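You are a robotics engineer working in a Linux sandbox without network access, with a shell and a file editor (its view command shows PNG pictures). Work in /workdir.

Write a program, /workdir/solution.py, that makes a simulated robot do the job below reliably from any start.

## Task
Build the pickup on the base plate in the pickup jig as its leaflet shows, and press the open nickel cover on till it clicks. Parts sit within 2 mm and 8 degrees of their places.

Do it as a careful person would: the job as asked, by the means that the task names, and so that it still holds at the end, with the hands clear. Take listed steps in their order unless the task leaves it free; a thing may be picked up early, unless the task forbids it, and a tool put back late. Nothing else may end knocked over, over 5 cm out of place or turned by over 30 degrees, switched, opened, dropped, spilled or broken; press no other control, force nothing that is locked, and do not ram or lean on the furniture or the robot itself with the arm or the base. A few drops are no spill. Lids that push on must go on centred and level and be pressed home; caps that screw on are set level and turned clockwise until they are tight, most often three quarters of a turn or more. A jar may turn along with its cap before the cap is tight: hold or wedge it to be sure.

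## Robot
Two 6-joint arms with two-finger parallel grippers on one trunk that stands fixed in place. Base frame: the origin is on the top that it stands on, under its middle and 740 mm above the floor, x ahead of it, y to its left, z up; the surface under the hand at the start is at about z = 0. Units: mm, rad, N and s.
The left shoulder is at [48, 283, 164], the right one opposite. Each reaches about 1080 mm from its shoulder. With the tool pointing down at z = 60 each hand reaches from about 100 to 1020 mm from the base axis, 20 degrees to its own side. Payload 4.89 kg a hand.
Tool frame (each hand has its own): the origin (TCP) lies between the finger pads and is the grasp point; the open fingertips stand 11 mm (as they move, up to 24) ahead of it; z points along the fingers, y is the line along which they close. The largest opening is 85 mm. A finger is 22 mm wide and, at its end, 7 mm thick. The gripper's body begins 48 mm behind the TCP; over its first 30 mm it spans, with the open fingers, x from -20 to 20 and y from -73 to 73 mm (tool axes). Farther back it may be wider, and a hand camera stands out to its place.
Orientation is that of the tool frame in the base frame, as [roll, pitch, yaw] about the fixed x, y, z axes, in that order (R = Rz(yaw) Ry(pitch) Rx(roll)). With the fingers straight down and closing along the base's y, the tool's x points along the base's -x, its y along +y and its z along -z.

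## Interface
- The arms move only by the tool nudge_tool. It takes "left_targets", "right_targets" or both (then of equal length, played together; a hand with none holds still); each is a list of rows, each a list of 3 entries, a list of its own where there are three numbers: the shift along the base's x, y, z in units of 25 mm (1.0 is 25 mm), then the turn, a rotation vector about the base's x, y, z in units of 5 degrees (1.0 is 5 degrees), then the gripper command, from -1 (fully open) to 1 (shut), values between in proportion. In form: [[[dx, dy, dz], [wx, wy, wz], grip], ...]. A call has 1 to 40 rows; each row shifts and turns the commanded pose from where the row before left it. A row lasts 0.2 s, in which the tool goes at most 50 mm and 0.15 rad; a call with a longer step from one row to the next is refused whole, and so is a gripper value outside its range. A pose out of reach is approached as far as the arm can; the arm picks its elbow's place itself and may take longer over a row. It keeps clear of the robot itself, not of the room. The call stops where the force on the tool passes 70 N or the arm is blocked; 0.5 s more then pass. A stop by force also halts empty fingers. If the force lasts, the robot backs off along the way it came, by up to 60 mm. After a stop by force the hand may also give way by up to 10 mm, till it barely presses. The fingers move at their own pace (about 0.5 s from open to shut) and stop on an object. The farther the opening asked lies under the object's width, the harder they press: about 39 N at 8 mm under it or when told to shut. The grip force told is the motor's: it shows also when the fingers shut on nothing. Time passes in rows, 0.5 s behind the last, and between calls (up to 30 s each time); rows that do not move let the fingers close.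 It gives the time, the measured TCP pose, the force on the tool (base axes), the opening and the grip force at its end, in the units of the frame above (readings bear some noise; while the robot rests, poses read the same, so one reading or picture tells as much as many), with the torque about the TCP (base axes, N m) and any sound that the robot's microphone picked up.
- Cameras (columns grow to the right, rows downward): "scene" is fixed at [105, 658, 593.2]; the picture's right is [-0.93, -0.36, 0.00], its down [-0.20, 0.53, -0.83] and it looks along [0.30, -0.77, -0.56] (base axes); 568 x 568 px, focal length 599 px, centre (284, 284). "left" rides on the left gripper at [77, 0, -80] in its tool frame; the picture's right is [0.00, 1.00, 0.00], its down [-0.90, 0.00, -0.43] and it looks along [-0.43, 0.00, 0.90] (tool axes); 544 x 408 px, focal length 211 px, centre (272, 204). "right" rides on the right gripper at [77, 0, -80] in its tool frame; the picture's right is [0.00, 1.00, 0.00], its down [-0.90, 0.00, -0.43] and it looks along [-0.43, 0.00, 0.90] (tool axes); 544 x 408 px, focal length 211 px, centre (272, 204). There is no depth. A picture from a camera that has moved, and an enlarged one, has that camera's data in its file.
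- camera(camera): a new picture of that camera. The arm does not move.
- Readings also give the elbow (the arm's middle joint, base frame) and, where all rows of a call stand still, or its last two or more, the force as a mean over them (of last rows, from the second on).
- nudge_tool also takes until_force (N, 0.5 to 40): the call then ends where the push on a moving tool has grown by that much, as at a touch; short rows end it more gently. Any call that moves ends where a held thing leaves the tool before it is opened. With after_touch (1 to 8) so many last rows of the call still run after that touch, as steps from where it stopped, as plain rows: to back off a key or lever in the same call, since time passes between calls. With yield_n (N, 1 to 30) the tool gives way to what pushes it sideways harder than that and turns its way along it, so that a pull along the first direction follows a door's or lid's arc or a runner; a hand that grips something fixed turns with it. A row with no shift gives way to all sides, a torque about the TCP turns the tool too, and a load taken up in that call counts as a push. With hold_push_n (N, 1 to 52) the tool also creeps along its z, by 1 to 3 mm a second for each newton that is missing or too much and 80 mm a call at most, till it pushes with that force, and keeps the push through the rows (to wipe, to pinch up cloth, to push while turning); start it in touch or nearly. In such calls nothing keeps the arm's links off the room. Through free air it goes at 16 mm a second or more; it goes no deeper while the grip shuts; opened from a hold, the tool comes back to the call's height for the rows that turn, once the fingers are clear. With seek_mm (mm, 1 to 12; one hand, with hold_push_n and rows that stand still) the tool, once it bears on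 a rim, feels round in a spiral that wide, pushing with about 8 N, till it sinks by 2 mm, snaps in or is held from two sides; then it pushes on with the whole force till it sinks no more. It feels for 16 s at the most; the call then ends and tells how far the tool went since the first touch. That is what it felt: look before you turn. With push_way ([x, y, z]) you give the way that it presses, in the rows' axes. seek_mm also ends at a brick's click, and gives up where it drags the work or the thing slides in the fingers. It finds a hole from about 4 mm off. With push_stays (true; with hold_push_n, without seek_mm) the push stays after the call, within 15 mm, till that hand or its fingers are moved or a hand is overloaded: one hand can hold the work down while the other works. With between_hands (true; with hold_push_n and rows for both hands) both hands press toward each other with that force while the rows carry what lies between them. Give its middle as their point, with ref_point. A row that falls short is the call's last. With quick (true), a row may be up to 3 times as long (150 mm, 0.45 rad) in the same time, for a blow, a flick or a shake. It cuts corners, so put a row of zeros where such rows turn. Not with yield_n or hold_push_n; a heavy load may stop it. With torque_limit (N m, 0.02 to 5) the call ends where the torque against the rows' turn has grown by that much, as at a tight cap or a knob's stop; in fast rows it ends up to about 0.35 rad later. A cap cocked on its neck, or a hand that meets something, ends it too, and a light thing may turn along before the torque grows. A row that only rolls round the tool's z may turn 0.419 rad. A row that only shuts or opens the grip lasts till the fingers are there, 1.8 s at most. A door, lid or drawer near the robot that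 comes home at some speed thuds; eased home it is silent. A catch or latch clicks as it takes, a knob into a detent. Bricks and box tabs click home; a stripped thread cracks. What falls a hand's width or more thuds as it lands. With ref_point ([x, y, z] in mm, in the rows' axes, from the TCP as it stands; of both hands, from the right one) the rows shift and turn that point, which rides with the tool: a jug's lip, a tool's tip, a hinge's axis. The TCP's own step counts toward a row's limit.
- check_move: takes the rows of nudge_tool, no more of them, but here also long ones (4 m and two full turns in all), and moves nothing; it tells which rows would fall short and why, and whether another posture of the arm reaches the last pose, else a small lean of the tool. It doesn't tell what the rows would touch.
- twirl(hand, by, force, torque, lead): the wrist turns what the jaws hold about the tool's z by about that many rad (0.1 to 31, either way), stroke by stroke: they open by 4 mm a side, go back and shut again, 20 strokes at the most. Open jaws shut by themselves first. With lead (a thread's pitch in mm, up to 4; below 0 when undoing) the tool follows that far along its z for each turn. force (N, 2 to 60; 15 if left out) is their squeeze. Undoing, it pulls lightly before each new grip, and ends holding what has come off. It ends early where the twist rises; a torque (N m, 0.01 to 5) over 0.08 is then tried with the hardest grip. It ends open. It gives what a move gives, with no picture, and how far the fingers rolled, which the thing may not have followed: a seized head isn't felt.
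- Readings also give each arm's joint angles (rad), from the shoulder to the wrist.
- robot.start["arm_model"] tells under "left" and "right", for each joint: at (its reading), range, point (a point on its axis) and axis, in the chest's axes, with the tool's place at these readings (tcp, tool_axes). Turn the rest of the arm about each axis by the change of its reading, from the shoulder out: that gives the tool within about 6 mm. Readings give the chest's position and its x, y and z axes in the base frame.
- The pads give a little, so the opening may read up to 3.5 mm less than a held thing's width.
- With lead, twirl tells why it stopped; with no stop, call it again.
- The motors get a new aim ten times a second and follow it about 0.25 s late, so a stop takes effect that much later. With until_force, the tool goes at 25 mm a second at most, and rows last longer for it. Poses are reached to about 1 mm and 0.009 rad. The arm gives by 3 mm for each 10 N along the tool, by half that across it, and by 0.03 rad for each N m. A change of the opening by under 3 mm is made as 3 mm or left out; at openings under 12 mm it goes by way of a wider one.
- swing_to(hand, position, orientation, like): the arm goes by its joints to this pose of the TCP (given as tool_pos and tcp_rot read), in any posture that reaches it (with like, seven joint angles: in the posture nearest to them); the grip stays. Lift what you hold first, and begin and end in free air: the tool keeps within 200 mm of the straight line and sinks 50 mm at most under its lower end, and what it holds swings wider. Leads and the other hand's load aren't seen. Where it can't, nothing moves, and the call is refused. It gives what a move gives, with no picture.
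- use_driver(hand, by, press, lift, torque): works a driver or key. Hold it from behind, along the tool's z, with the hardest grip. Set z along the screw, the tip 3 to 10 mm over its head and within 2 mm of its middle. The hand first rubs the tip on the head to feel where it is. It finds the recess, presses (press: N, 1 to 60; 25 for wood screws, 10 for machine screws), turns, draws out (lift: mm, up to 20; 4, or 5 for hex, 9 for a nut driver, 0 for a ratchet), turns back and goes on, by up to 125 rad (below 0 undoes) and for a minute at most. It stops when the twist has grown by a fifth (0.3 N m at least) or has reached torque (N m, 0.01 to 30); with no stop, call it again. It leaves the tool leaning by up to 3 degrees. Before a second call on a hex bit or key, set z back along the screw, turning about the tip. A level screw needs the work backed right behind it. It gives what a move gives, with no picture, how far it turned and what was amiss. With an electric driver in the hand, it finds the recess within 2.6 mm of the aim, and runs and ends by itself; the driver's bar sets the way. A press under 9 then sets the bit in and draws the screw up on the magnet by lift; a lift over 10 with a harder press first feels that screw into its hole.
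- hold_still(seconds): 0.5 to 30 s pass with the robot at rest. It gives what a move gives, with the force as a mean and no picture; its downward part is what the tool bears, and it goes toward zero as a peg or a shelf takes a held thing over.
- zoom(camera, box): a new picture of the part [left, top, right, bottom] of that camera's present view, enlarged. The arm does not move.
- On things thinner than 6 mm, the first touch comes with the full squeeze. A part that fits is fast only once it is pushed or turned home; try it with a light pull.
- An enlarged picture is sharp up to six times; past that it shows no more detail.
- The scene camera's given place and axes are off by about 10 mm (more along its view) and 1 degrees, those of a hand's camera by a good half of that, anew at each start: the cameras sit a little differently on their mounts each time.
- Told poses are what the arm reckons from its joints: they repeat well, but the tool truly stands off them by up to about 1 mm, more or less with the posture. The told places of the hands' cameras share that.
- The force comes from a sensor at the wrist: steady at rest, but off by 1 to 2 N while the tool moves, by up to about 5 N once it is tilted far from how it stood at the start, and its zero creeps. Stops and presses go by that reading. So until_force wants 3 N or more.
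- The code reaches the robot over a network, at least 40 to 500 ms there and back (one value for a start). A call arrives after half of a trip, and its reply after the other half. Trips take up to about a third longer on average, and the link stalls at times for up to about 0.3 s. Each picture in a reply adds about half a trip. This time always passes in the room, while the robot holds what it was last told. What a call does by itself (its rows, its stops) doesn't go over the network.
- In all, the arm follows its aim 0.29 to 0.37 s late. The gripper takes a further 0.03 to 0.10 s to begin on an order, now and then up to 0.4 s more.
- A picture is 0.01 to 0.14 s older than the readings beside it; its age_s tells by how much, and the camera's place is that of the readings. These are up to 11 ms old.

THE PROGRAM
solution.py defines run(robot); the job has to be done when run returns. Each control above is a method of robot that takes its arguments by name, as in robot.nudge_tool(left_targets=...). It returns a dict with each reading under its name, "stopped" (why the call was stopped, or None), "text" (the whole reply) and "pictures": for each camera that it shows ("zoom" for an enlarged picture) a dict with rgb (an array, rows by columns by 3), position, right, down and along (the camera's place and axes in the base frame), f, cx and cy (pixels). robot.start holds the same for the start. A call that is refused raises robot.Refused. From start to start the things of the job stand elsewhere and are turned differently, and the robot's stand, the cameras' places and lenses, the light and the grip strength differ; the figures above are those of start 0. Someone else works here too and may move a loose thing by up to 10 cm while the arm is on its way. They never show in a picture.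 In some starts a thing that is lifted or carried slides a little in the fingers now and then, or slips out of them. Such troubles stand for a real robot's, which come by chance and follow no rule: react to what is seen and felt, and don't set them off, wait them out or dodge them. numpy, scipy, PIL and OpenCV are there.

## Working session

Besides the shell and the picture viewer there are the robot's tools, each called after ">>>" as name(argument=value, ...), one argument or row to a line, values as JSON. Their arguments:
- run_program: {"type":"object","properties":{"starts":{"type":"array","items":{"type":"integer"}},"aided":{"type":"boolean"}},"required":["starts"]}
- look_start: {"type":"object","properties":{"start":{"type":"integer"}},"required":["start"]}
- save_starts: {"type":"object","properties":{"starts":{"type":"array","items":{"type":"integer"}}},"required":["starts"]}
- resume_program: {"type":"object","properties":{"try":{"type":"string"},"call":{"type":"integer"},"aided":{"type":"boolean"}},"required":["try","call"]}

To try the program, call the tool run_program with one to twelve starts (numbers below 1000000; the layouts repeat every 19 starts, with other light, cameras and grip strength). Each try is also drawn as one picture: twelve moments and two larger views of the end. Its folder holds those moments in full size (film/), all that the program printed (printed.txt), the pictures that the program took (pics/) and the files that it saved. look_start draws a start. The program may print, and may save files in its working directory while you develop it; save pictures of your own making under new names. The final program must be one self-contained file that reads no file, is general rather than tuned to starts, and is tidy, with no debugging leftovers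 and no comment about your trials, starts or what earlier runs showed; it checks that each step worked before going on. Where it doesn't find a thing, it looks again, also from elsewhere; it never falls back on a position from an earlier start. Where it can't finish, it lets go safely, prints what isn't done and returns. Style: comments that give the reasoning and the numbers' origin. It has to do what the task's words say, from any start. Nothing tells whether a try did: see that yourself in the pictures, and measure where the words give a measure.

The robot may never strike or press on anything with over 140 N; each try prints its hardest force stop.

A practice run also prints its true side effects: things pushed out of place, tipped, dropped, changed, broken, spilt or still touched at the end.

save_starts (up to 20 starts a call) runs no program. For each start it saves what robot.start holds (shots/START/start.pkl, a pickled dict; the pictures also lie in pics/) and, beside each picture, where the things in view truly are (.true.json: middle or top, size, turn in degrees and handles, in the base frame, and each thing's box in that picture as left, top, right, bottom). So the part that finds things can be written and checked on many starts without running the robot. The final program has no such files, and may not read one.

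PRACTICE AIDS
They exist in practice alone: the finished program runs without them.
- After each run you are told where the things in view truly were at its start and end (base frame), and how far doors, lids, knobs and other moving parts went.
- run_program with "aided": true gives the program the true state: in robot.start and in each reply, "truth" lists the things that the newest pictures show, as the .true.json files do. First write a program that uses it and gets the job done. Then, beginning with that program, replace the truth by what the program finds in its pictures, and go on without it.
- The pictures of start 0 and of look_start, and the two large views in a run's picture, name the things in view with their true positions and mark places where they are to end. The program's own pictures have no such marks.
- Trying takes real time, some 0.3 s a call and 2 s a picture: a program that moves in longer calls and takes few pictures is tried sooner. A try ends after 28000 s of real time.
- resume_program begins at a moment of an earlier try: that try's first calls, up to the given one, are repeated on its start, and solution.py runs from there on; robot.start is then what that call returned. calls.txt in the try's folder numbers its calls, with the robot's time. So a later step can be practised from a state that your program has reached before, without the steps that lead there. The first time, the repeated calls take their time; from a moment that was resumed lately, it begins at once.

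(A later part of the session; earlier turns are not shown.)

```bash
cd /workdir && cat dev/job.py | sed -n 1,420p
```

```text
# ---------------------------------------------------------------------------------------------------------------------
# The parts and their order

# height: of the part's frame over what it lies on. depth: how far under its top the fingertips go; on the 4 mm bars
# that is a little more than their height, because the tips' corners are rounded.
Size = namedtuple("Size", "half_width half_length height depth")
SIZES = {
    "magnet": Size(6.25, 31.0, 4.0, 4.4),
    "spacer": Size(4.0, 27.0, 4.0, 4.4),
    "black coil": Size(8.87, 34.0, 11.0, 8.8),
    "cream coil": Size(8.87, 34.0, 11.0, 8.8),
    "cover": Size(20.67, 36.5, 17.1, 12.0),
    "slug": Size(2.44, 2.44, 14.0, 5.0),
    "tumbled slug": Size(2.44, 7.0, 2.44, 5.4),
    "tipped magnet": Size(2.0, 31.0, 12.5, 8.0),
    "tipped spacer": Size(2.0, 27.0, 8.0, 7.0),
    "tipped coil": Size(5.5, 34.0, 17.7, 14.0),
    "tipped cover": Size(8.55, 36.5, 41.3, 18.0),
    "overturned coil": Size(8.87, 34.0, 11.0, 8.8),
    "overturned cover": Size(20.67, 36.5, 17.1, 12.0),
}
# What to look for when a part is not found upright.
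FALLEN = {
    "magnet": ("tipped magnet",),
    "spacer": ("tipped spacer",),
    "black coil": ("tipped coil", "overturned coil"),
    "cream coil": ("tipped coil", "overturned coil"),
    "cover": ("overturned cover", "tipped cover"),
    "slug": ("tumbled slug",),
}

# place: in the frame of the base plate, whose x points to the lead; for slugs in that of the cream coil.
# entry: how far over its place the part first can meet something (a pin's tip, a hole's rim, a coil's flange).
# hides: the steps that cannot be checked once this part is on.
Step = namedtuple("Step", "kind place entry hides")
MAGNET = Step("magnet", (0, 0, 4), 3, ())
SPACERS = tuple(Step("spacer", (u, 0, 4), 11, ()) for u in (-12.6, 12.6))
BLACK_COIL = Step("black coil", (9, 0, 15), 7, (MAGNET, *SPACERS))
CREAM_COIL = Step("cream coil", (-9, 0, 15), 7, SPACERS[:1])
SLUGS = tuple(Step("slug", (0, v, 3), 11, ()) for v in POLES.tolist())
COVER = Step("cover", (0, 0, 18.5), 17, SLUGS)
STEPS = (MAGNET, *SPACERS, BLACK_COIL, CREAM_COIL, *SLUGS, COVER)

PLATE_TOP = 26.0  # over the bench, with the plate in the jig
RACK_TOP = 14.0  # the rack on which magnet and spacers are laid out
TRAVEL = 95.0  # at this height of the TCP a held part clears the finished pickup (44 mm) by about 20 mm

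# Yaw, pitch and roll of the tool, then the TCP's distance beyond and back from the plate's middle. Turns about all
# three axes and two distances are what tells an error of the camera's place from one of its direction.
CALIBRATION_POSES = ((0, 0, 0, 0, 130), (0, 0, 0, 70, 55), (0, 0, 0, 0, 55), (0, -25, 0, 0, 60), (0, 0, 22, 20, 60),
                     (0, 0, -22, 20, 60), (-90, 0, 0, 20, 55), (90, 0, 0, 20, 55), (180, 0, 0, 20, 55))
# Each new survey of the bench looks from elsewhere, so that glare and shade move; the last two also reach further out.
SURVEY_SHIFTS = ((0, 0, 0), (-30, 50, 0), (-50, -50, 0), (-80, 120, 0), (-80, -120, 0))
# A fallen part may lie with an end, or a wide one with a side, on the jig's 12 mm board: up to 0.25 rad.
SLANTS = ((0, 0, 0), (0.12, 0, 0), (-0.12, 0, 0), (0.24, 0, 0), (-0.24, 0, 0))
ROLLS = ((0, 0.25, 0), (0, -0.25, 0))
# The chamfers catch a part from about 0.8 mm off. One that missed twice is aimed about that far to each side in turn.
AIMS = ((0, 0, 0), (0, 0, 0), (0.7, 0, 0), (-0.7, 0, 0), (0, 0.7, 0), (0, -0.7, 0))

# A part as found, with the picture from above; flat tells that it lies level on the bench or the rack.
Sighting = namedtuple("Sighting", "kind pose view flat")


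def turns_near(axes, span, step):
    return [about_z(a) @ axes for a in np.arange(-span, span + 0.01, step)]


def turns_of(kind, yaw=0.0, span=88, step=4):
    """The turns to search. Half a turn changes no part; a tumbled slug may also lean on something by about 45 deg."""
    if kind == "tumbled slug":
        leans = [about_z(yaw) @ turn([tilt, 0, 0]) for tilt in (-0.8, 0, 0.8)]
        return [axes for lean in leans for axes in turns_near(lean, span, 2 * step)]
    return [np.eye(3)] if kind == "slug" else turns_near(about_z(yaw), span, step)


def top_over_frame(kind, part):
    """A tumbled slug's frame lies in its middle; that of all else in its top."""
    return np.abs(part.axes[2, 1:]) @ [7, 2.44] if kind == "tumbled slug" else 0.0


class Grip:
    """A way to take a part.

    twist: the tool's yaw against the part; at 0 the fingers close on its ends, at 90 on its sides.
    offset: how far from the pads' middle, toward the camera, the part comes to lie.
    doubt: by how much the part's height may be off.
    usual: the part can be built in from this grip. After any other it is first set down in the open.
    """

    def __init__(self, kind, twist, pitch, offset, depth, doubt=0.0, usual=False):
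        self.kind, self.twist, self.pitch, self.offset = kind, twist, pitch, offset
        self.depth, self.doubt, self.usual = depth, doubt, usual
        self.width = 2 * (SIZES[kind].half_width if twist % 180 else SIZES[kind].half_length)
        self.opening = min(85, self.width + 9)

    def pose(self, part):
        """The tool's pose, reckoned from the lower corner of the 22 mm wide fingertips."""
        yaw = yaw_of(part.axes) + self.twist
        edge = 11 if self.pitch > 0 else -11
        corner = part.pos + tool_axes(yaw)[:, 0] * (edge - self.offset)
        corner[2] += top_over_frame(self.kind, part) - self.depth
        axes = tool_axes(yaw, self.pitch)
        return corner - axes @ [edge, 0, fingertip(self.width - 1)], axes

    def footprint(self, part):
        """The cells under the open fingers, with 2 mm to spare, in a map of 0.8 mm cells and 64 mm round the part."""
        u, v = np.meshgrid(np.arange(-13.0, 13.1, 0.5), np.arange(-1.0, 12.1, 0.5) + self.opening / 2)
        feet = np.vstack([np.c_[u.ravel() - self.offset, s * v.ravel()] for s in (-1, 1)])
        feet = feet @ tool_axes(yaw_of(part.axes) + self.twist)[:2, :2].T
        return tuple(np.round(feet / 0.8 + 80).astype(int).T)


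# ---------------------------------------------------------------------------------------------------------------------
# The job. A score is the share of a shape's edges that a picture bears out: about 0.7 or more where the thing is
# there, and 0.4 or less on a bare seat or bench. The thresholds lie between.

class Job:
    def __init__(self, robot):
        self.hands = [Hand(robot, side) for side in ("left", "right")]
        self.hand = None  # the one that works
        self.plate = self.coil = None  # the poses of the base plate and, once it is on, the cream coil
        self.held = None  # the held part's pose in the tool frame
        self.bench = self.wood = None  # the bench's height and colour
        self.last_seen = None  # where the hand last had, or expected, the part in work
        self.missed = []  # the kinds and places of things that did not show when the hand came to take them
        self.yard = None  # the spot and yaw at which fallen parts are turned over
        self.to_do, self.insertions = list(STEPS), Counter()
        self.tiles, self.guesses, self.surveys = [], {}, 0  # the pictures of the bench, and what they suggest

    # Setting up

    def set_up(self):
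        """Picks the arm that has the jig nearest the middle of its reach (270 to 915 mm), and calibrates it."""
        self.plate = self.find_jig()
        self.hand, idle = sorted(self.hands, key=lambda hand: abs(flat_distance(self.plate.pos, hand.base) - 580)
                                 + 40 * (hand.side == "right"))
        side = np.sign(idle.base[1])
        if not idle.move([-190, side * 850, 400], tool_axes(side * 90)):  # swung back, its elbow is out of the way too
            raise Stuck("the idle arm did not get out of the way")
        if not any(self.calibrate() and self.tie_to_fingers() for _ in range(3)):
            raise Stuck("the hand camera could not be calibrated")
        self.bench = self.plate.pos[2] - PLATE_TOP

    def find_jig(self):
        """Looks with both hands, from up to three places. The plate's red lead confirms the jig and tells its turn."""
        for x, y in ((330, 200), (400, 480), (450, 120)):
            seen = []
            for hand in self.hands:
                hand.move(hand.keep_off(np.array([x, np.sign(hand.base[1]) * y, 400]), 330), DOWN)
            for hand in self.hands:
                found = match([hand.picture()], "jig", [400, hand.pos[1], PLATE_TOP], [260, 480], turns_of("jig"), 2, 2)
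                seen += [(guess, hand) for guess in found]
            for guess, hand in sorted(seen, key=lambda item: -item[0].score):
                view = hand.look(guess.pos, 345)
                jig = match([view], "jig", guess.pos, 30, turns_near(guess.axes, 6, 2), 1.0)[0]
                for half_turn in (0, 180):
                    jig.axes = jig.axes @ about_z(half_turn)
                    # The lead leaves the plate at one corner, and covers about a quarter of this patch.
                    lead = colours(view, [jig.at(u, v, -5) for u in range(22, 36) for v in range(-66, -36, 2)])
                    if jig.score > 0.55 and np.mean(lead[:, 0] > 2 * lead[:, 1]) > 0.1:
                        return jig
        raise Stuck("the pickup jig was not found")

    def calibrate(self):
        """Finds the camera's mount and the plate's pose together, as those that explain views from all round."""
        hand = self.hand
        hand.open_to(85)
        hand.overlook(self.plate.pos, [*self.plate.pos[:2], 340])
        view = hand.look(self.plate.pos, 345)
        start = match([view], "jig", self.plate.pos, 45, turns_near(self.plate.axes, 4, 1), 1.0)[0]
        corners = outline(20.58, 36.38, 0.4, (2, 2, 0))
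        # The unknowns: the mount's shift and turn (spread as the robot's description gives it), the plate's shift, yaw.
        spread = np.array([5, 5, 5, 0.015, 0.015, 0.015, 20, 20, 5, 0.05])
        views, sightings, x = [], [], np.zeros(10)

        def plate(x):
            return start.pos + x[6:9], turn(UP * x[9]) @ start.axes

        def misses(x):
            shape = placed(corners, *plate(x))[:, :3]
            for view in views:
                view.set_mount(x[:6])
            pixels = [(view.project(shape) - sighting).ravel() for view, sighting in zip(views, sightings)]
            return np.r_[np.concatenate(pixels) / 3, x / spread]  # a coarse match is good to about 3 pixels

        def model(dx, view):
            view.set_mount((x + dx)[:6])
            pos, axes = plate(x + dx)
            return placed(plate_edges(axes.T @ (view.eye - pos)), pos, axes)

        # Each view's coarse match improves the estimate with which the next one is aimed.
        for yaw, pitch, roll, beyond, back in CALIBRATION_POSES:
            pos, axes = plate(x)
            tool = tool_axes(yaw, pitch, roll)
            station = pos + about_z(yaw) @ [beyond, 0, 0] - back * tool[:, 2]
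            if abs(wrap(yaw - hand.heading(pos))) > 160 or not self.go(station, tool):  # the last joint ends at 165
                continue
            view = hand.look(pos, 130)
            found = best(match([view], "plate", pos + UP * dz, 24, turns_near(axes, 2, 1), 0.4)[0]
                         for dz in range(-9, 10, 3))
            if found.score > 0.45:
                views.append(view)
                sightings.append(view.project(placed(corners, found.pos, found.axes)[:, :3]))
                x = least_squares(misses, x, loss="soft_l1", x_scale=spread).x
                hand.mount = x[:6]
        if len(views) < 6:
            return False
        dx, score = adjust(model, spread, views, (5, 3, 2, 2))
        hand.mount, self.plate = (x + dx)[:6], Pose(*plate(x + dx), score)
        return score > 0.55

    def tie_to_fingers(self):
        """The told tool pose is off by up to 1 mm, so the mount is shifted until the fingers show where they belong."""
        hand = self.hand
        self.travel(self.plate.pos + [20, 0, 0], DOWN)
        hand.open_to(20)
        axes = hand.axes @ np.diag([1.0, -1.0, -1.0])
        tips = Pose(hand.pos + hand.axes[:, 2] * fingertip(hand.width), axes)
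        view = hand.look(tips.at(11, 0, 18), 80)
        seen = best(fit([view], "fingers", Pose(tips.at(x, y, 0), axes), [1, 1, 0, 0, 0, 0], (8, 5, 3))
                    for x in np.arange(-3.6, 4, 1.2) for y in np.arange(-3.6, 4, 1.2))
        if seen.score < 0.4:
            return False
        hand.mount[:3] -= (seen.pos - tips.pos) @ hand.axes @ CAMERA_AXES
        self.plate.pos -= seen.pos - tips.pos
        return True

    # Moving about

    def go(self, pos, axes):
        return self.hand.reaches((pos, axes)) and self.hand.move(pos, axes)

    def rise(self):
        if self.hand.pos[2] < TRAVEL - 10:
            self.hand.move([*self.hand.aim[:2], TRAVEL], step=15)

    def travel(self, pos, axes):
        self.rise()
        return self.go(np.r_[pos[:2], TRAVEL], axes)

    def can_reach(self, pos, axes):
        return self.hand.reaches((np.r_[pos[:2], TRAVEL], axes), (pos, axes))

    def lower(self, pos, force=4.0, step=4.0):
        """Goes down until the tool touches (under 3 N the sensor is not sure), and tells how much height was left."""
        self.hand.move(pos, step=step, until_force=force)
        return self.hand.pos[2] - pos[2]

    # Finding parts

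    def overlook(self, point, eye, span):
        """A picture of point from eye; but the hand stays short of the leaflet, which stands 210 mm beyond the jig."""
        self.rise()
        self.hand.overlook(point, np.minimum(eye, [self.plate.pos[0] + 130, np.inf, np.inf]))
        return self.hand.look(point, span)

    def tile(self, point, share):
        """A picture of the bench round point. The hand goes that share of the way from the jig, and leans for more."""
        point = np.r_[point[:2], self.bench]
        return point, self.overlook(point, np.r_[(self.plate.pos + share * (point - self.plate.pos))[:2], 360], 345)

    def survey(self, shift=SURVEY_SHIFTS[0]):
        """Nine overlapping tiles round the jig."""
        self.tiles = [self.tile(self.plate.pos + [x, way * y, 0] + shift, 0.6)
                      for x, way in ((130, 1), (-20, -1), (-170, 1)) for y in (-240, 0, 240)]
        self.wood = np.median([view.rgb[::8, ::8] for _, view in self.tiles], axis=(0, 1, 2))
        self.guesses, self.surveys = {}, self.surveys + 1

    def on_paper(self, view, point, kind):
        """The leaflet draws the parts at about their true size; but there they have white round them, not wood."""
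        def white(edges, least):
            return np.mean(blueness(colours(view, edges[:, :3])) > least * blueness(self.wood))

        if white(arc(point, SIZES[kind].half_length + 12, 36), 1.3) > 0.5:
            return True
        # Near the leaflet's foot half of that ring is wood. There the margin tells: a band on the jig's side of the
        # drawing, longer than any part, and less blue where the hand shades it.
        bands = (line(point - [x, 80, 0], point - [x, -80, 0], 33) for x in range(0, 43, 3))
        return point[0] > self.plate.pos[0] + 150 and any(white(band, 1.2) > 0.6 for band in bands)

    def shiny(self, view, part, kind):
        """Whether the brighter part of a supposed slug is steel: lighter in blue than its surroundings, and grey."""
        length = SIZES[kind].half_length - 1
        seen = colours(view, [part.at(u, v, 0) for u in (-1, 0, 1) for v in np.linspace(-length, length, 7)])
        lit = seen[np.argsort(seen[:, 2])[-4]]
        around = np.percentile(colours(view, arc(part.pos, 10, 24)[:, :3])[:, 2], 30)
        return lit[2] > 1.1 * around and blueness(lit) > 1.2 * blueness(self.wood)

    def candidates(self, kind, tiles, reach):
        """Where the tiles may show such a part, the likeliest first, each with the place from which it was seen."""
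        small = "slug" in kind
        half = np.minimum([125, 175] if small else [110, 150], reach)  # a tile shows 260 x 345 mm
        found = []
        for point, view in tiles:
            centre = point + UP * SIZES[kind].height
            if small:
                seen = [match([view], kind, spot, SIZES[kind].half_length, turns_of(kind), 0.5)[0]
                        for spot in glints(view, centre, half) if not self.on_paper(view, spot, kind)]
                seen = [part for part in seen if part.score > 0.45 and self.shiny(view, part, kind)]
            else:
                seen = [part for floor in (0, RACK_TOP, 30)  # on the bench, on the rack or board, on the pickup
                        for part in match([view], kind, centre + UP * floor, half, turns_of(kind), 1.0, 3)]
                seen = [part for part in seen if part.score > 0.6 and not self.on_paper(view, part.pos, kind)]
            found += [(part, view.eye) for part in seen]
        distinct = []
        for part, eye in sorted(found, key=lambda item: -item[0].score):
            if all(flat_distance(part.pos, other.pos) > (6 if small else 14) for other, _ in distinct):
                distinct.append((part, eye))
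        return distinct[:(24 if small else 6) if len(tiles) > 1 else 4]

    def confirm(self, kind, guess, eye):
        """Looks at a candidate from above and from 100 mm aside, which also gives its height. None if it is false."""
        small = "slug" in kind
        aside = about_z(60 + 30 * (self.surveys % 3)) @ np.r_[guess.pos[:2] - self.hand.base, 0]
        aside *= np.copysign(100, aside @ (self.plate.pos - guess.pos)) / np.linalg.norm(aside)
        above = np.r_[guess.pos[:2], 260]
        views = [self.overlook(guess.pos, above + shift, 110 if small else 170) for shift in (0, aside)]
        turns = turns_of(kind, yaw_of(guess.axes), 16 if small else 4, 2)
        if not small:
            leans = SLANTS + (ROLLS if SIZES[kind].half_width > 8 else ())
            turns = [axes @ turn(lean) for axes in turns for lean in leans]
        # The part lies on the line of sight on which it was first seen, at most as high as on top of the pickup.
        heights = self.bench + SIZES[kind].height + np.arange(0, 43, 2 if small else 3.5)
        ray, cell = (guess.pos - eye) / (guess.pos - eye)[2], 0.35 if small else 0.6
        found = best(match(views, kind, eye + ray * (z - eye[2]), 7, turns, cell)[0] for z in heights)
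        turning = {"slug": [0, 0, 0], "tumbled slug": [0.3, 0, 0.2]}.get(kind, [0.1, 0.1, 0.05])
        part = fit(views, kind, triangulate(views, kind, found), [1, 1, 2] + turning)
        clear = part.score > 0.62 or found.score > 0.9  # a soft lens lowers the fit's score, but hardly the match's
        if not clear or not self.looks_like(kind, part, views) or self.built_in(kind, part):
            return None
        # Where it rests on the bench or the rack, their known height is surer than that from two views.
        level = np.eye(3) if kind == "slug" else about_z(yaw_of(part.axes))
        for floor in (0, RACK_TOP) if kind in ("magnet", "spacer") else (0,):
            top = self.bench + floor + SIZES[kind].height
            if abs(part.pos[2] - top) < 3 and part.axes[2, 2] > 0.98:
                part = fit(views[:1], kind, Pose([*part.pos[:2], top], level), [1, 1, 0, 0, 0, turning[2]], (3, 2))
                return Sighting(kind, part, views[0], True)
        return Sighting(kind, part, views[0], False)

    def looks_like(self, kind, part, views):
        """Tells the part from other things of much the same outline."""
        def paint(offsets):
            return colour(views[0], [part.at(u, v + w, 0) for v in POLES for u, w in offsets])

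        middle = paint([(-1, -1), (-1, 1), (1, -1), (1, 1)])
        if "slug" in kind:
            return self.shiny(views[0], part, kind)
        if kind in ("cover", "overturned cover"):
            other = "overturned cover" if kind == "cover" else "cover"
            return part.score > fit(views, other, part, [0.3, 0.3, 0.5, 0, 0, 0], (3, 2)).score
        if kind == "tipped cover":  # a plain rectangle, which stray edges bear out more easily than other shapes
            return part.score > 0.75
        if kind == "overturned coil":  # its underside shows no poles, which are half of an upright coil's edges
            return match(views, "cream coil", part.pos, 1, [part.axes], 0.3)[0].score < 0.68
        if kind == "tipped coil":  # the copper winding
            return middle[0] > 1.45 * middle[1]
        if "coil" in kind:  # dark holes in a cream flange, or bright screws in a black one
            return (middle.sum() < 0.75 * paint([(-5.5, 0), (5.5, 0)]).sum()) == (kind == "cream coil")
        if "spacer" in kind:  # maple is lighter than the bench
            return middle.sum() > 0.9 * self.wood.sum()
        return blueness(middle) > 1.25 * blueness(self.wood)  # the magnet is grey

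    def built_in(self, kind, part):
        """Whether this is a part that already sits in the pickup. The reaches are under half a step to a neighbour."""
        small = "slug" in kind
        reach = [3, 3, 10] if small else [7.5, 7.5, 3.5]
        done = [step for step in STEPS if step not in self.to_do and (step in SLUGS) == small]
        return any(np.linalg.norm((part.pos - self.seat(step).pos) / reach) < 1 for step in done)

    def searches(self):
        """Where to look, in turn: tiles, how far round their middles, and by kind their candidates not yet tried."""
        if self.last_seen is not None:  # close by first, so that the work goes on with a part just set down
            tile = self.tile(self.last_seen, 0.9)
            yield [tile], 40, {}
            yield [tile], np.inf, {}
        yield self.tiles, np.inf, self.guesses
        for shift in SURVEY_SHIFTS:
            self.survey(shift)
            yield self.tiles, np.inf, self.guesses

    def find(self, kind):
        """A part of that kind, upright or fallen. Each search tries its clear candidates before the doubtful ones.

        A thing that twice was not there when the hand came is passed over until a new survey has shown nothing else.
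        """
        surveys = self.surveys
        for tiles, reach, guesses in self.searches():
            for least, lie in product((0.7, 0.0), (kind, *FALLEN[kind])):
                if lie not in guesses:
                    guesses[lie] = self.candidates(lie, tiles, reach)
                while guesses[lie] and guesses[lie][0][0].score > least:
                    seen = self.confirm(lie, *guesses[lie].pop(0))
                    if seen and (self.times_missed(seen) < 2 or self.surveys > surveys + 1):
                        return seen
        raise Stuck("no %s was found" % kind)

    def times_missed(self, seen):
        reach = SIZES[seen.kind].half_length + 5
        return sum(kind == seen.kind and flat_distance(pos, seen.pose.pos) < reach for kind, pos in self.missed)

    def measure(self, kind, part, half, least, view=None):
        """The part's pose from close by, at its known height; None unless it scores least within half mm of part."""
        small, round_ = "slug" in kind, kind in ("slug", "slug top")
        view = view or self.hand.look(part.pos, 45 if small else 105)
        turns = [part.axes] if round_ else turns_near(part.axes, 4, 1)
        found = match([view], kind, part.pos, half, turns, 0.15 if small else 0.3)[0]
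        if found.score < least:
            return None
        return fit([view], kind, found, [1, 1, 0, 0, 0, 0 if round_ else 0.03], (4, 3, 2))

    def free_spots(self, length):
        """Spots and yaws on the bench, the roomiest first, with a free lane of that length beyond them."""
        if not self.tiles:
            self.survey()
        centre = np.r_[self.plate.pos[:2], self.bench]
        busy = True
        for point, view in self.tiles:  # things have strong edges, the bench's grain has not
            grid, flat, shown = flatten(view, centre, (220, 320), 2.0)
```

```bash
cd /workdir && cat dev/job.py | sed -n 420,780p
```

```text
            grid, flat, shown = flatten(view, centre, (220, 320), 2.0)
            here = shown & (np.abs(grid - point)[..., :2] < [90, 140]).all(-1)
            busy = np.where(here, np.linalg.norm(directions(flat, 0.33), axis=2) > 0.5, busy)
        busy = ndimage.binary_opening(busy, np.ones((2, 2)))
        busy[[0, -1]] = busy[:, [0, -1]] = True
        room = 2.0 * ndimage.distance_transform_edt(~busy)
        spots = []
        for spot in grid[::5, ::5].reshape(-1, 3):
            if not 340 < flat_distance(spot, self.hand.base) < 780:  # well within reach, even for a leaning tool
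                continue
            for swing in range(-60, 61, 15) if length else [0]:
                yaw = self.hand.heading(spot) + swing
                lane = spot + np.outer(np.linspace(0, length, 9), about_z(yaw)[:, 0])
                cells = np.clip(np.round((lane - grid[0, 0])[:, :2] / 2).astype(int), 0, np.array(room.shape) - 1)
                if lane[:, 0].max() < centre[0] + 120:  # short of the leaflet
                    # 60 mm is room enough for the fingers round any part; beyond that, near and straight is better.
                    merit = min(room[tuple(cells.T)].min(), 60) - flat_distance(spot, centre) / 100 - abs(swing) / 30
                    spots.append((merit, spot, yaw))
        return [(spot, yaw) for _, spot, yaw in sorted(spots, key=lambda item: -item[0])]

    # Taking parts and setting them down

    def grips(self, seen, offset):
        """The grips within the arm's range, each with a cost: the plain one is cheapest, leaning ones reach further."""
        kind, part = seen.kind, seen.pose
        depth = 2 * top_over_frame(kind, part) + 0.5 if kind == "tumbled slug" else SIZES[kind].depth
        doubt = 0.0 if seen.flat else 2.0
        costs = {}
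        for twist in range(-180, 180, 15 if kind == "slug" else 90):
            # In the pickup the fingers have room beside the magnet, but only at the ends of the other long parts.
            usual = seen.flat and (kind == "slug" or (twist % 180 == 90) == (kind in ("magnet", "tumbled slug")))
            grips = [Grip(kind, twist, 0, offset * usual, depth, doubt, usual)]
            grips += [Grip(kind, twist, pitch, 7 * np.sign(pitch), depth, doubt) for pitch in (-12, -24, -36, 12, 22)]
            if twist % 180 == 0 and kind != "slug":  # with the pads' very edge, for a part that lies against a wall
                edge = 9.7 if kind == "tumbled slug" else 12.5
                grips += [Grip(kind, twist, 0, s * edge, depth, doubt, usual and s * offset > 0) for s in (-1, 1)]
            for grip in grips:
                pos, axes = grip.pose(part)
                wrist = flat_distance(pos - 240 * axes[:, 2], self.hand.base)
                if abs(wrap(yaw_of(axes) - self.hand.heading(pos))) < 155 and 255 < wrist < 930:
                    overhang = max(0, (pos + 100 * axes[:, 0] - self.plate.pos)[0] - 200)  # the camera at the leaflet
                    slant = abs(part.axes[2, 0 if twist % 180 else 1])  # one finger would meet the part too high
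                    costs[grip] = (0.4 * (not grip.usual) + abs(grip.pitch) / 150 + abs(grip.offset - offset) / 50
                                   + abs(yaw_of(axes)) / 3000 + overhang / 50 + 2 * slant)
        return costs

    def take(self, seen, offset):
        """Takes the part with the cheapest grip, counting the edges that show where the fingers would go as a cost."""
        part, costs = seen.pose, self.grips(seen, offset)
        _, flat, _ = flatten(seen.view, part.pos - UP * 0.3 * SIZES[seen.kind].height, 64, 0.8)
        clutter, blocked = np.linalg.norm(directions(flat, 0.3), axis=2), 0
        while costs and blocked < 12:
            grip = min(costs, key=lambda grip: costs[grip] + clutter[grip.footprint(part)].mean())
            del costs[grip]
            if self.can_reach(*grip.pose(part)):
                if self.grasp(grip, part):
                    return grip
                clutter[grip.footprint(part)] += 0.6
                blocked += 1
        raise Lost("the fingers found no room round the %s" % seen.kind)

    def grasp(self, grip, part):
        """Measures the part twice more on the way down, and lifts it. False where the fingers land on something."""
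        hand, kind, depth, spot = self.hand, grip.kind, grip.depth, part.pos
        self.travel(*grip.pose(part))
        hand.open_to(grip.opening)
        part = self.measure(kind, part, 3.5, 0.6)
        if part:
            if self.lower(grip.pose(part)[0] + UP * (depth + 9)) > 2:
                return False
            part = self.measure(kind, part, 4.0, 0.5)
        if not part:
            self.missed.append((kind, spot))
            raise Lost("the %s is no longer there" % kind)
        pos, axes = grip.pose(part)
        hand.move(pos + UP * (depth + 6), axes)
        if self.lower(pos - UP * grip.doubt, step=1.2) > max(1.3, depth - 5) + 2 * grip.doubt:
            return False
        # The squeeze grows by about 4 N for each mm asked under the width. Coils and cover get all of it; bars and
        # slugs about 14 N, since a hard squeeze on their few mm of face would flick them away if they slid.
        hand.open_to(grip.width - (4.5 if depth < 6 else 10))
        if hand.squeeze < 5:  # the gripper may be up to 0.5 s late
            hand.play([])
        if hand.squeeze < 5 or abs(hand.width - grip.width) > 2.5:
            raise Lost("the fingers did not close on the %s" % kind)
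        # The closing fingers have centred the part between them and turned it square to them.
        axes = hand.axes.T @ about_z(yaw_of(hand.axes) - grip.twist)
        self.held, hand.loaded = Pose((part.pos - hand.pos) @ hand.axes * [1, 0, 1], axes), True
        hand.move(hand.aim + UP * 8, step=3)
        return True

    def release(self, margin=8.0):
        """Opens by no more than margin, so that the fingers keep clear of what stands beside them, and lifts."""
        hand = self.hand
        self.held, hand.loaded = None, False
        hand.open_to(hand.width + margin)
        hand.move(hand.aim + UP * 20, step=5)

    def set_down(self, spot, axes, margin=8.0):
        """Lowers the held part over the spot until it or the fingers touch, and lets go."""
        lowest = max(-(axes @ [edge, 0, fingertip(self.hand.width)])[2] for edge in (-11, 11))
        pos = spot + UP * lowest
        self.travel(pos, axes)
        if self.lower(pos + UP * 20) < 1.5:
            self.lower(pos - UP * 2, 3.0, 0.8)
        self.release(margin)

    def park(self, pitch):
        """Sets the held part down in the open, from where it can be taken afresh."""
        for spot, yaw in self.free_spots(0)[:20]:
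            axes = tool_axes(yaw, pitch)
            if self.can_reach(spot + UP * 20, axes):
                return self.set_down(spot, axes)
        raise Stuck("there is no free spot on the bench")

    def turn_over(self, seen):
        """One move toward setting a fallen part upright: into the yard, or, if it lies there, over by a quarter turn.

        For that it is taken at a pitch of -65 and put at +21. Any steeper, the gripper's body would meet the bench;
        the 4 degrees that are missing the part settles by itself. The leaning hand needs a free lane of 170 mm.
        """
        kind, part = seen.kind, seen.pose
        across = 90 * (kind == "tumbled slug")  # a slug is stood on its end, other parts are rolled about their length
        if self.yard:
            spot, yaw = self.yard
            twist = yaw - yaw_of(part.axes)
            if seen.flat and flat_distance(part.pos, spot) < 30 and abs(wrap(twist - across, 180)) < 20:
                # The part is to stick out beyond the pads, so that it is what lands on the bench.
                offset, depth = (-9.3, 5.4) if across else (-14.0, SIZES[kind].height + 0.5)
                if self.grasp(Grip(kind, 90 * round(twist / 90), -65, offset, depth), part):
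                    return self.set_down(spot, tool_axes(yaw, 21))
        self.survey()
        self.yard = next(((spot, yaw) for spot, yaw in self.free_spots(170)[:40]
                          if self.can_reach(spot + UP * 18, tool_axes(yaw, -65))), None)
        if not self.yard:
            raise Stuck("there is no room on the bench to set the %s upright" % kind)
        spot, yaw = self.yard
        grip = self.take(seen, 0.0)
        self.set_down(spot, tool_axes(yaw + wrap(across + grip.twist, 180), grip.pitch), 4.0 if across else 8.0)

    # Building

    def seat(self, step):
        base = self.coil if step in SLUGS else self.plate
        return Pose(base.at(*step.place), base.axes)

    def sight(self):
        """A picture of the pickup, in which what takes the next part is measured anew.

        The plate has about 1 mm of play in the jig and the coils 0.4 mm on their pins, so each part can shift them.
        """
        view = self.hand.look(self.plate.at(0, 0, 8), 105)
        to_come = self.to_do[0 if self.held else 1:]  # with empty fingers the step in work may be on already
        if CREAM_COIL in to_come:
            shape = "plate" if BLACK_COIL in to_come else "plate's free half"
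            self.plate = self.measure(shape, self.plate, 2.5, 0.5, view) or self.plate
        elif self.coil and to_come:
            self.coil = self.measure("cream coil", self.coil, 2.5, 0.5, view) or self.coil
            black = to_come == [COVER] and self.measure("black coil", self.seat(BLACK_COIL), 2.5, 0.5, view)
            if black:  # the cover has to pass over both coils
                halfway = turn(turn_vector(black.axes @ self.coil.axes.T) / 2)
                self.plate = Pose((black.pos + self.coil.pos) / 2 - UP * BLACK_COIL.place[2], halfway @ self.coil.axes)
        return view

    def inspect(self):
        """Looks at the pickup with the fingers 30 mm beyond it, so that they do not hide it from the camera."""
        axes = tool_axes(wrap(yaw_of(self.plate.axes), 180))
        self.travel(self.plate.pos - 30 * axes[:, 0], axes)
        return self.sight()

    def seated(self, step, view, slack=0.0):
        """Whether the part shows in its place, well within the task's 2 mm and 8 degrees.

        The camera looks on at a slant, so a part that stands too high shows shifted as well.
        """
        target = self.seat(step)
        if step in SLUGS:  # an empty hole has much the same outline, but the colour of the bobbin
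            part = self.measure("slug top", target, 2.5, 0.5, view)
            if not part or flat_distance(part.pos, target.pos) > 1.4 + slack:
                return False
            top = colour(view, arc(part.pos, 0.8, 8)[:, :3])
            bobbin = colour(view, [target.at(u, v, -3) for u in (-5.5, 5.5) for v in (-2, 0, 2)])
            return blueness(top) > 1.13 * blueness(bobbin)
        # Magnet and spacers lie loose. Coils and cover cannot be off by much, but may have shifted the plate with them.
        limit = 1.4 if step in (MAGNET, *SPACERS) else 3.0 if step == COVER else 2.0
        least = 0.75 if step == COVER else 0.6  # the plate and the coils alone bear out half of the cover's edges
        part = self.measure(step.kind, target, max(2.5, limit + 0.5), least, view)
        return bool(part and flat_distance(part.pos, target.pos) < limit + slack
                    and abs(wrap(yaw_of(part.axes) - yaw_of(target.axes))) < 3)

    def check_hold(self, kind):
        """Measures the part in the fingers. False where it has slid or turned too far to be built in from this grip."""
        hand, small = self.hand, kind == "slug"
        part = Pose(hand.pos + hand.axes @ self.held.pos, hand.axes @ self.held.axes)
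        view = hand.look(part.at(0, 0, -5 * small), 40 if small else 105)
        shape = "held slug" if small else kind
        # The search is wide, lest a part that has slid by a rim's width be matched by the wrong edge.
        found = match([view], shape, part.pos, 8, [part.axes], 0.15 if small else 0.3)[0]
        seen = fit([view], shape, found, [1, 1, 0.1, 0, 0, 0] if small else [1, 1, 0.2, 0.01, 0.01, 0.02], (4, 3, 2))
        # A spacer's ends are hidden by the pads, which centre it anyway. They also hide much of a slug.
        inner = Pose((seen.pos - hand.pos) @ hand.axes * [1, kind != "spacer", 1], hand.axes.T @ seen.axes)
        if found.score < (0.35 if small else 0.5) or abs(inner.pos[0] - self.held.pos[0]) > 1.5:
            return False
        self.held = inner
        return True

    def tool_for(self, step):
        """The tool's pose with the held part in its seat, and the camera on the robot's side where it can be."""
        target = self.seat(step)
        twist = 0 if step in SLUGS else yaw_of(DOWN @ self.held.axes)
        ahead = self.hand.heading(target.pos) if step == MAGNET else 0
        axes = tool_axes(ahead + wrap(yaw_of(target.axes) - twist - ahead, 180))
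        return target.pos - axes @ self.held.pos, axes

    def line_up(self, step):
        """Brings the part's lower end over its seat.

        Shifts come in steps of about 1 mm; the rest is made up by tilting, whose steps move that end by 0.3 mm.
        """
        hand, height = self.hand, SIZES[step.kind].height
        tip = self.held.at(0, 0, -height)
        aim = self.seat(step).at(0, 0, -height) + AIMS[self.insertions[step] % len(AIMS)]
        self.insertions[step] += 1
        for _ in range(3):
            miss = (aim - hand.pos - hand.axes @ tip) * [1, 1, 0]
            if np.linalg.norm(miss) < 0.25:
                break
            if np.linalg.norm(miss) > 0.7:
                hand.move(hand.aim + 0.7 * miss)
            else:
                hand.move(hand.aim, turn(np.cross(miss, UP) / max(tip[2], 30)) @ hand.aim_axes)

    def insert(self, kind, z):
        """Lowers the part with a light push, and tells whether it went in rather than landing on a pin or a rim."""
        xy = self.hand.aim[:2]
        if kind == "slug":  # 3.6 mm into its hole the fingertips are about to meet the coil; it slides home from there
            return self.lower([*xy, z + 7.4], 5, 0.6) < 1.4
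        # Aiming 2.5 mm too low makes up for the arm's give. A part that missed is left at least 7 mm high.
        left = self.lower([*xy, z - 2.5], 8 if "coil" in kind else 6, 0.7) - 2.5
        return left < (5.0 if kind == "cover" else 2.8)

    def put(self, step):
        """Builds the held part in and lets go. False, still holding it, where that cannot be done from this grip."""
        hand = self.hand
        pos, axes = self.tool_for(step)
        beyond = 60 if step == MAGNET else 30  # that far past its seat, the held part does not hide it
        self.travel(pos - beyond * axes[:, 0], axes)
        if not self.check_hold(step.kind):
            return False
        if step.hides:
            view = self.sight()
            disturbed = [other for other in step.hides if not self.seated(other, view, 0.3)]
            if disturbed:
                self.to_do[:0] = disturbed
                return False
        for _ in range(4):
            # Part and seat are measured from one pose close to the last, so that the errors of both cancel.
            pos, axes = self.tool_for(step)
            hand.move(pos - beyond * axes[:, 0] + UP * (step.entry + 16), axes, step=15)
            if not self.check_hold(step.kind):
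                return False
            self.sight()
            pos, axes = self.tool_for(step)
            hand.move(pos + UP * (step.entry + 8), axes, step=15)
            hand.move(pos + UP * (step.entry + 2), step=3)
            self.line_up(step)
            if self.insert(step.kind, pos[2]):
                self.release(5.5 if step.kind == "spacer" else 8.0)  # the jig's walls stand close to a spacer's ends
                return True
            hand.move([*hand.aim[:2], pos[2] + step.entry + 16], step=5)
        return False

    def attempt(self, step):
        """Finds the step's part and brings it one move further: upright, into the open, or into its seat."""
        seen = self.find(step.kind)
        # Near the pads' edge a slug shows to the camera, and the fingers that hold a spacer stay clear of the pins.
        offset = {"slug": 6.0, "spacer": np.copysign(10.0, (self.plate.axes @ step.place)[0])}.get(step.kind, 0.0)
        try:
            if seen.kind != step.kind:
                self.turn_over(seen)
            else:
                grip = self.take(seen, offset)
                if not (grip.usual and self.put(step)):
                    self.park(grip.pitch)
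        except Lost:
            self.release()
        self.last_seen = self.hand.pos

    def assemble(self):
        """Works through the steps in the leaflet's order. One is done only when a picture shows its part in place."""
        attempts = Counter()
        while self.to_do:
            step = self.to_do[0]
            attempts[step] += 1
            if attempts[step] > 16:  # setting an overturned part upright and building it in takes four
                raise Stuck("the %s could not be put in its place" % step.kind)
            self.attempt(step)
            view = self.inspect()
            while self.to_do and attempts[self.to_do[0]] and self.seated(self.to_do[0], view):
                self.last_seen = None
                if self.to_do.pop(0) == CREAM_COIL:
                    # With the large parts gone from the bench, a new survey shows the slugs that they hid.
                    self.coil, self.tiles = self.seat(CREAM_COIL), []

    def press(self, cover, force):
        """Presses the cover down with a fingertip on either side of its rim, and tells whether the latch was heard.

        A push fit takes up to 24 N, more than the friction of the pads passes on, so it is not pressed in the grip.
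        Under that load the fingers give sideways by some mm. So they stand at 30 degrees across the 5 mm wide rim,
        which lets them neither slip off nor drop into the opening.
        """
        hand = self.hand
        hand.open_to(42)  # 3 mm clear of the slugs, which stand as high as the rim
        touch, ahead = cover.pos + UP * fingertip(hand.width), hand.heading(cover.pos)
        hand.move(touch + UP * 8, tool_axes(ahead + wrap(yaw_of(cover.axes) + 60 - ahead, 180)), step=8)
        self.lower(touch - UP * 19, force, 0.7)  # the arm gives by 3 mm for each 10 N, so the aim lies well under it
        clicked = "snap" in hand.heard or "click" in hand.heard
        for _ in range(2):  # the robot may end the first move as the load leaves the fingers
            hand.move([*hand.aim[:2], touch[2] + 15], step=4)
        return clicked

    def build(self):
        self.set_up()
        for force in (32, 40, 40, 40):
            self.assemble()
            cover = self.measure("cover", self.seat(COVER), 3.5, 0.75, self.inspect())
            if not cover:
                self.to_do = [COVER]
            elif self.press(cover, force):
                return
        raise Stuck("the cover did not click")

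    def stand_clear(self):
        """Sets down whatever is still held, and lifts the hand off the work."""
        if self.held:
            try:
                self.park(0)
            except (Lost, Stuck):
                self.hand.loaded = False
                self.lower([*self.hand.aim[:2], self.bench + 25], 3.0)
                self.release()
        if self.hand:
            self.hand.move([*self.hand.aim[:2], max(self.hand.aim[2], 220)], step=15)


def run(robot):
    job = Job(robot)
    try:
        job.build()
    except (Stuck, robot.Refused) as reason:
        undone = [step.kind for step in job.to_do] + ["the cover's click"]
        print("Stopped: %s. Not done: %s." % (reason, ", ".join(undone)))
    job.stand_clear()
```

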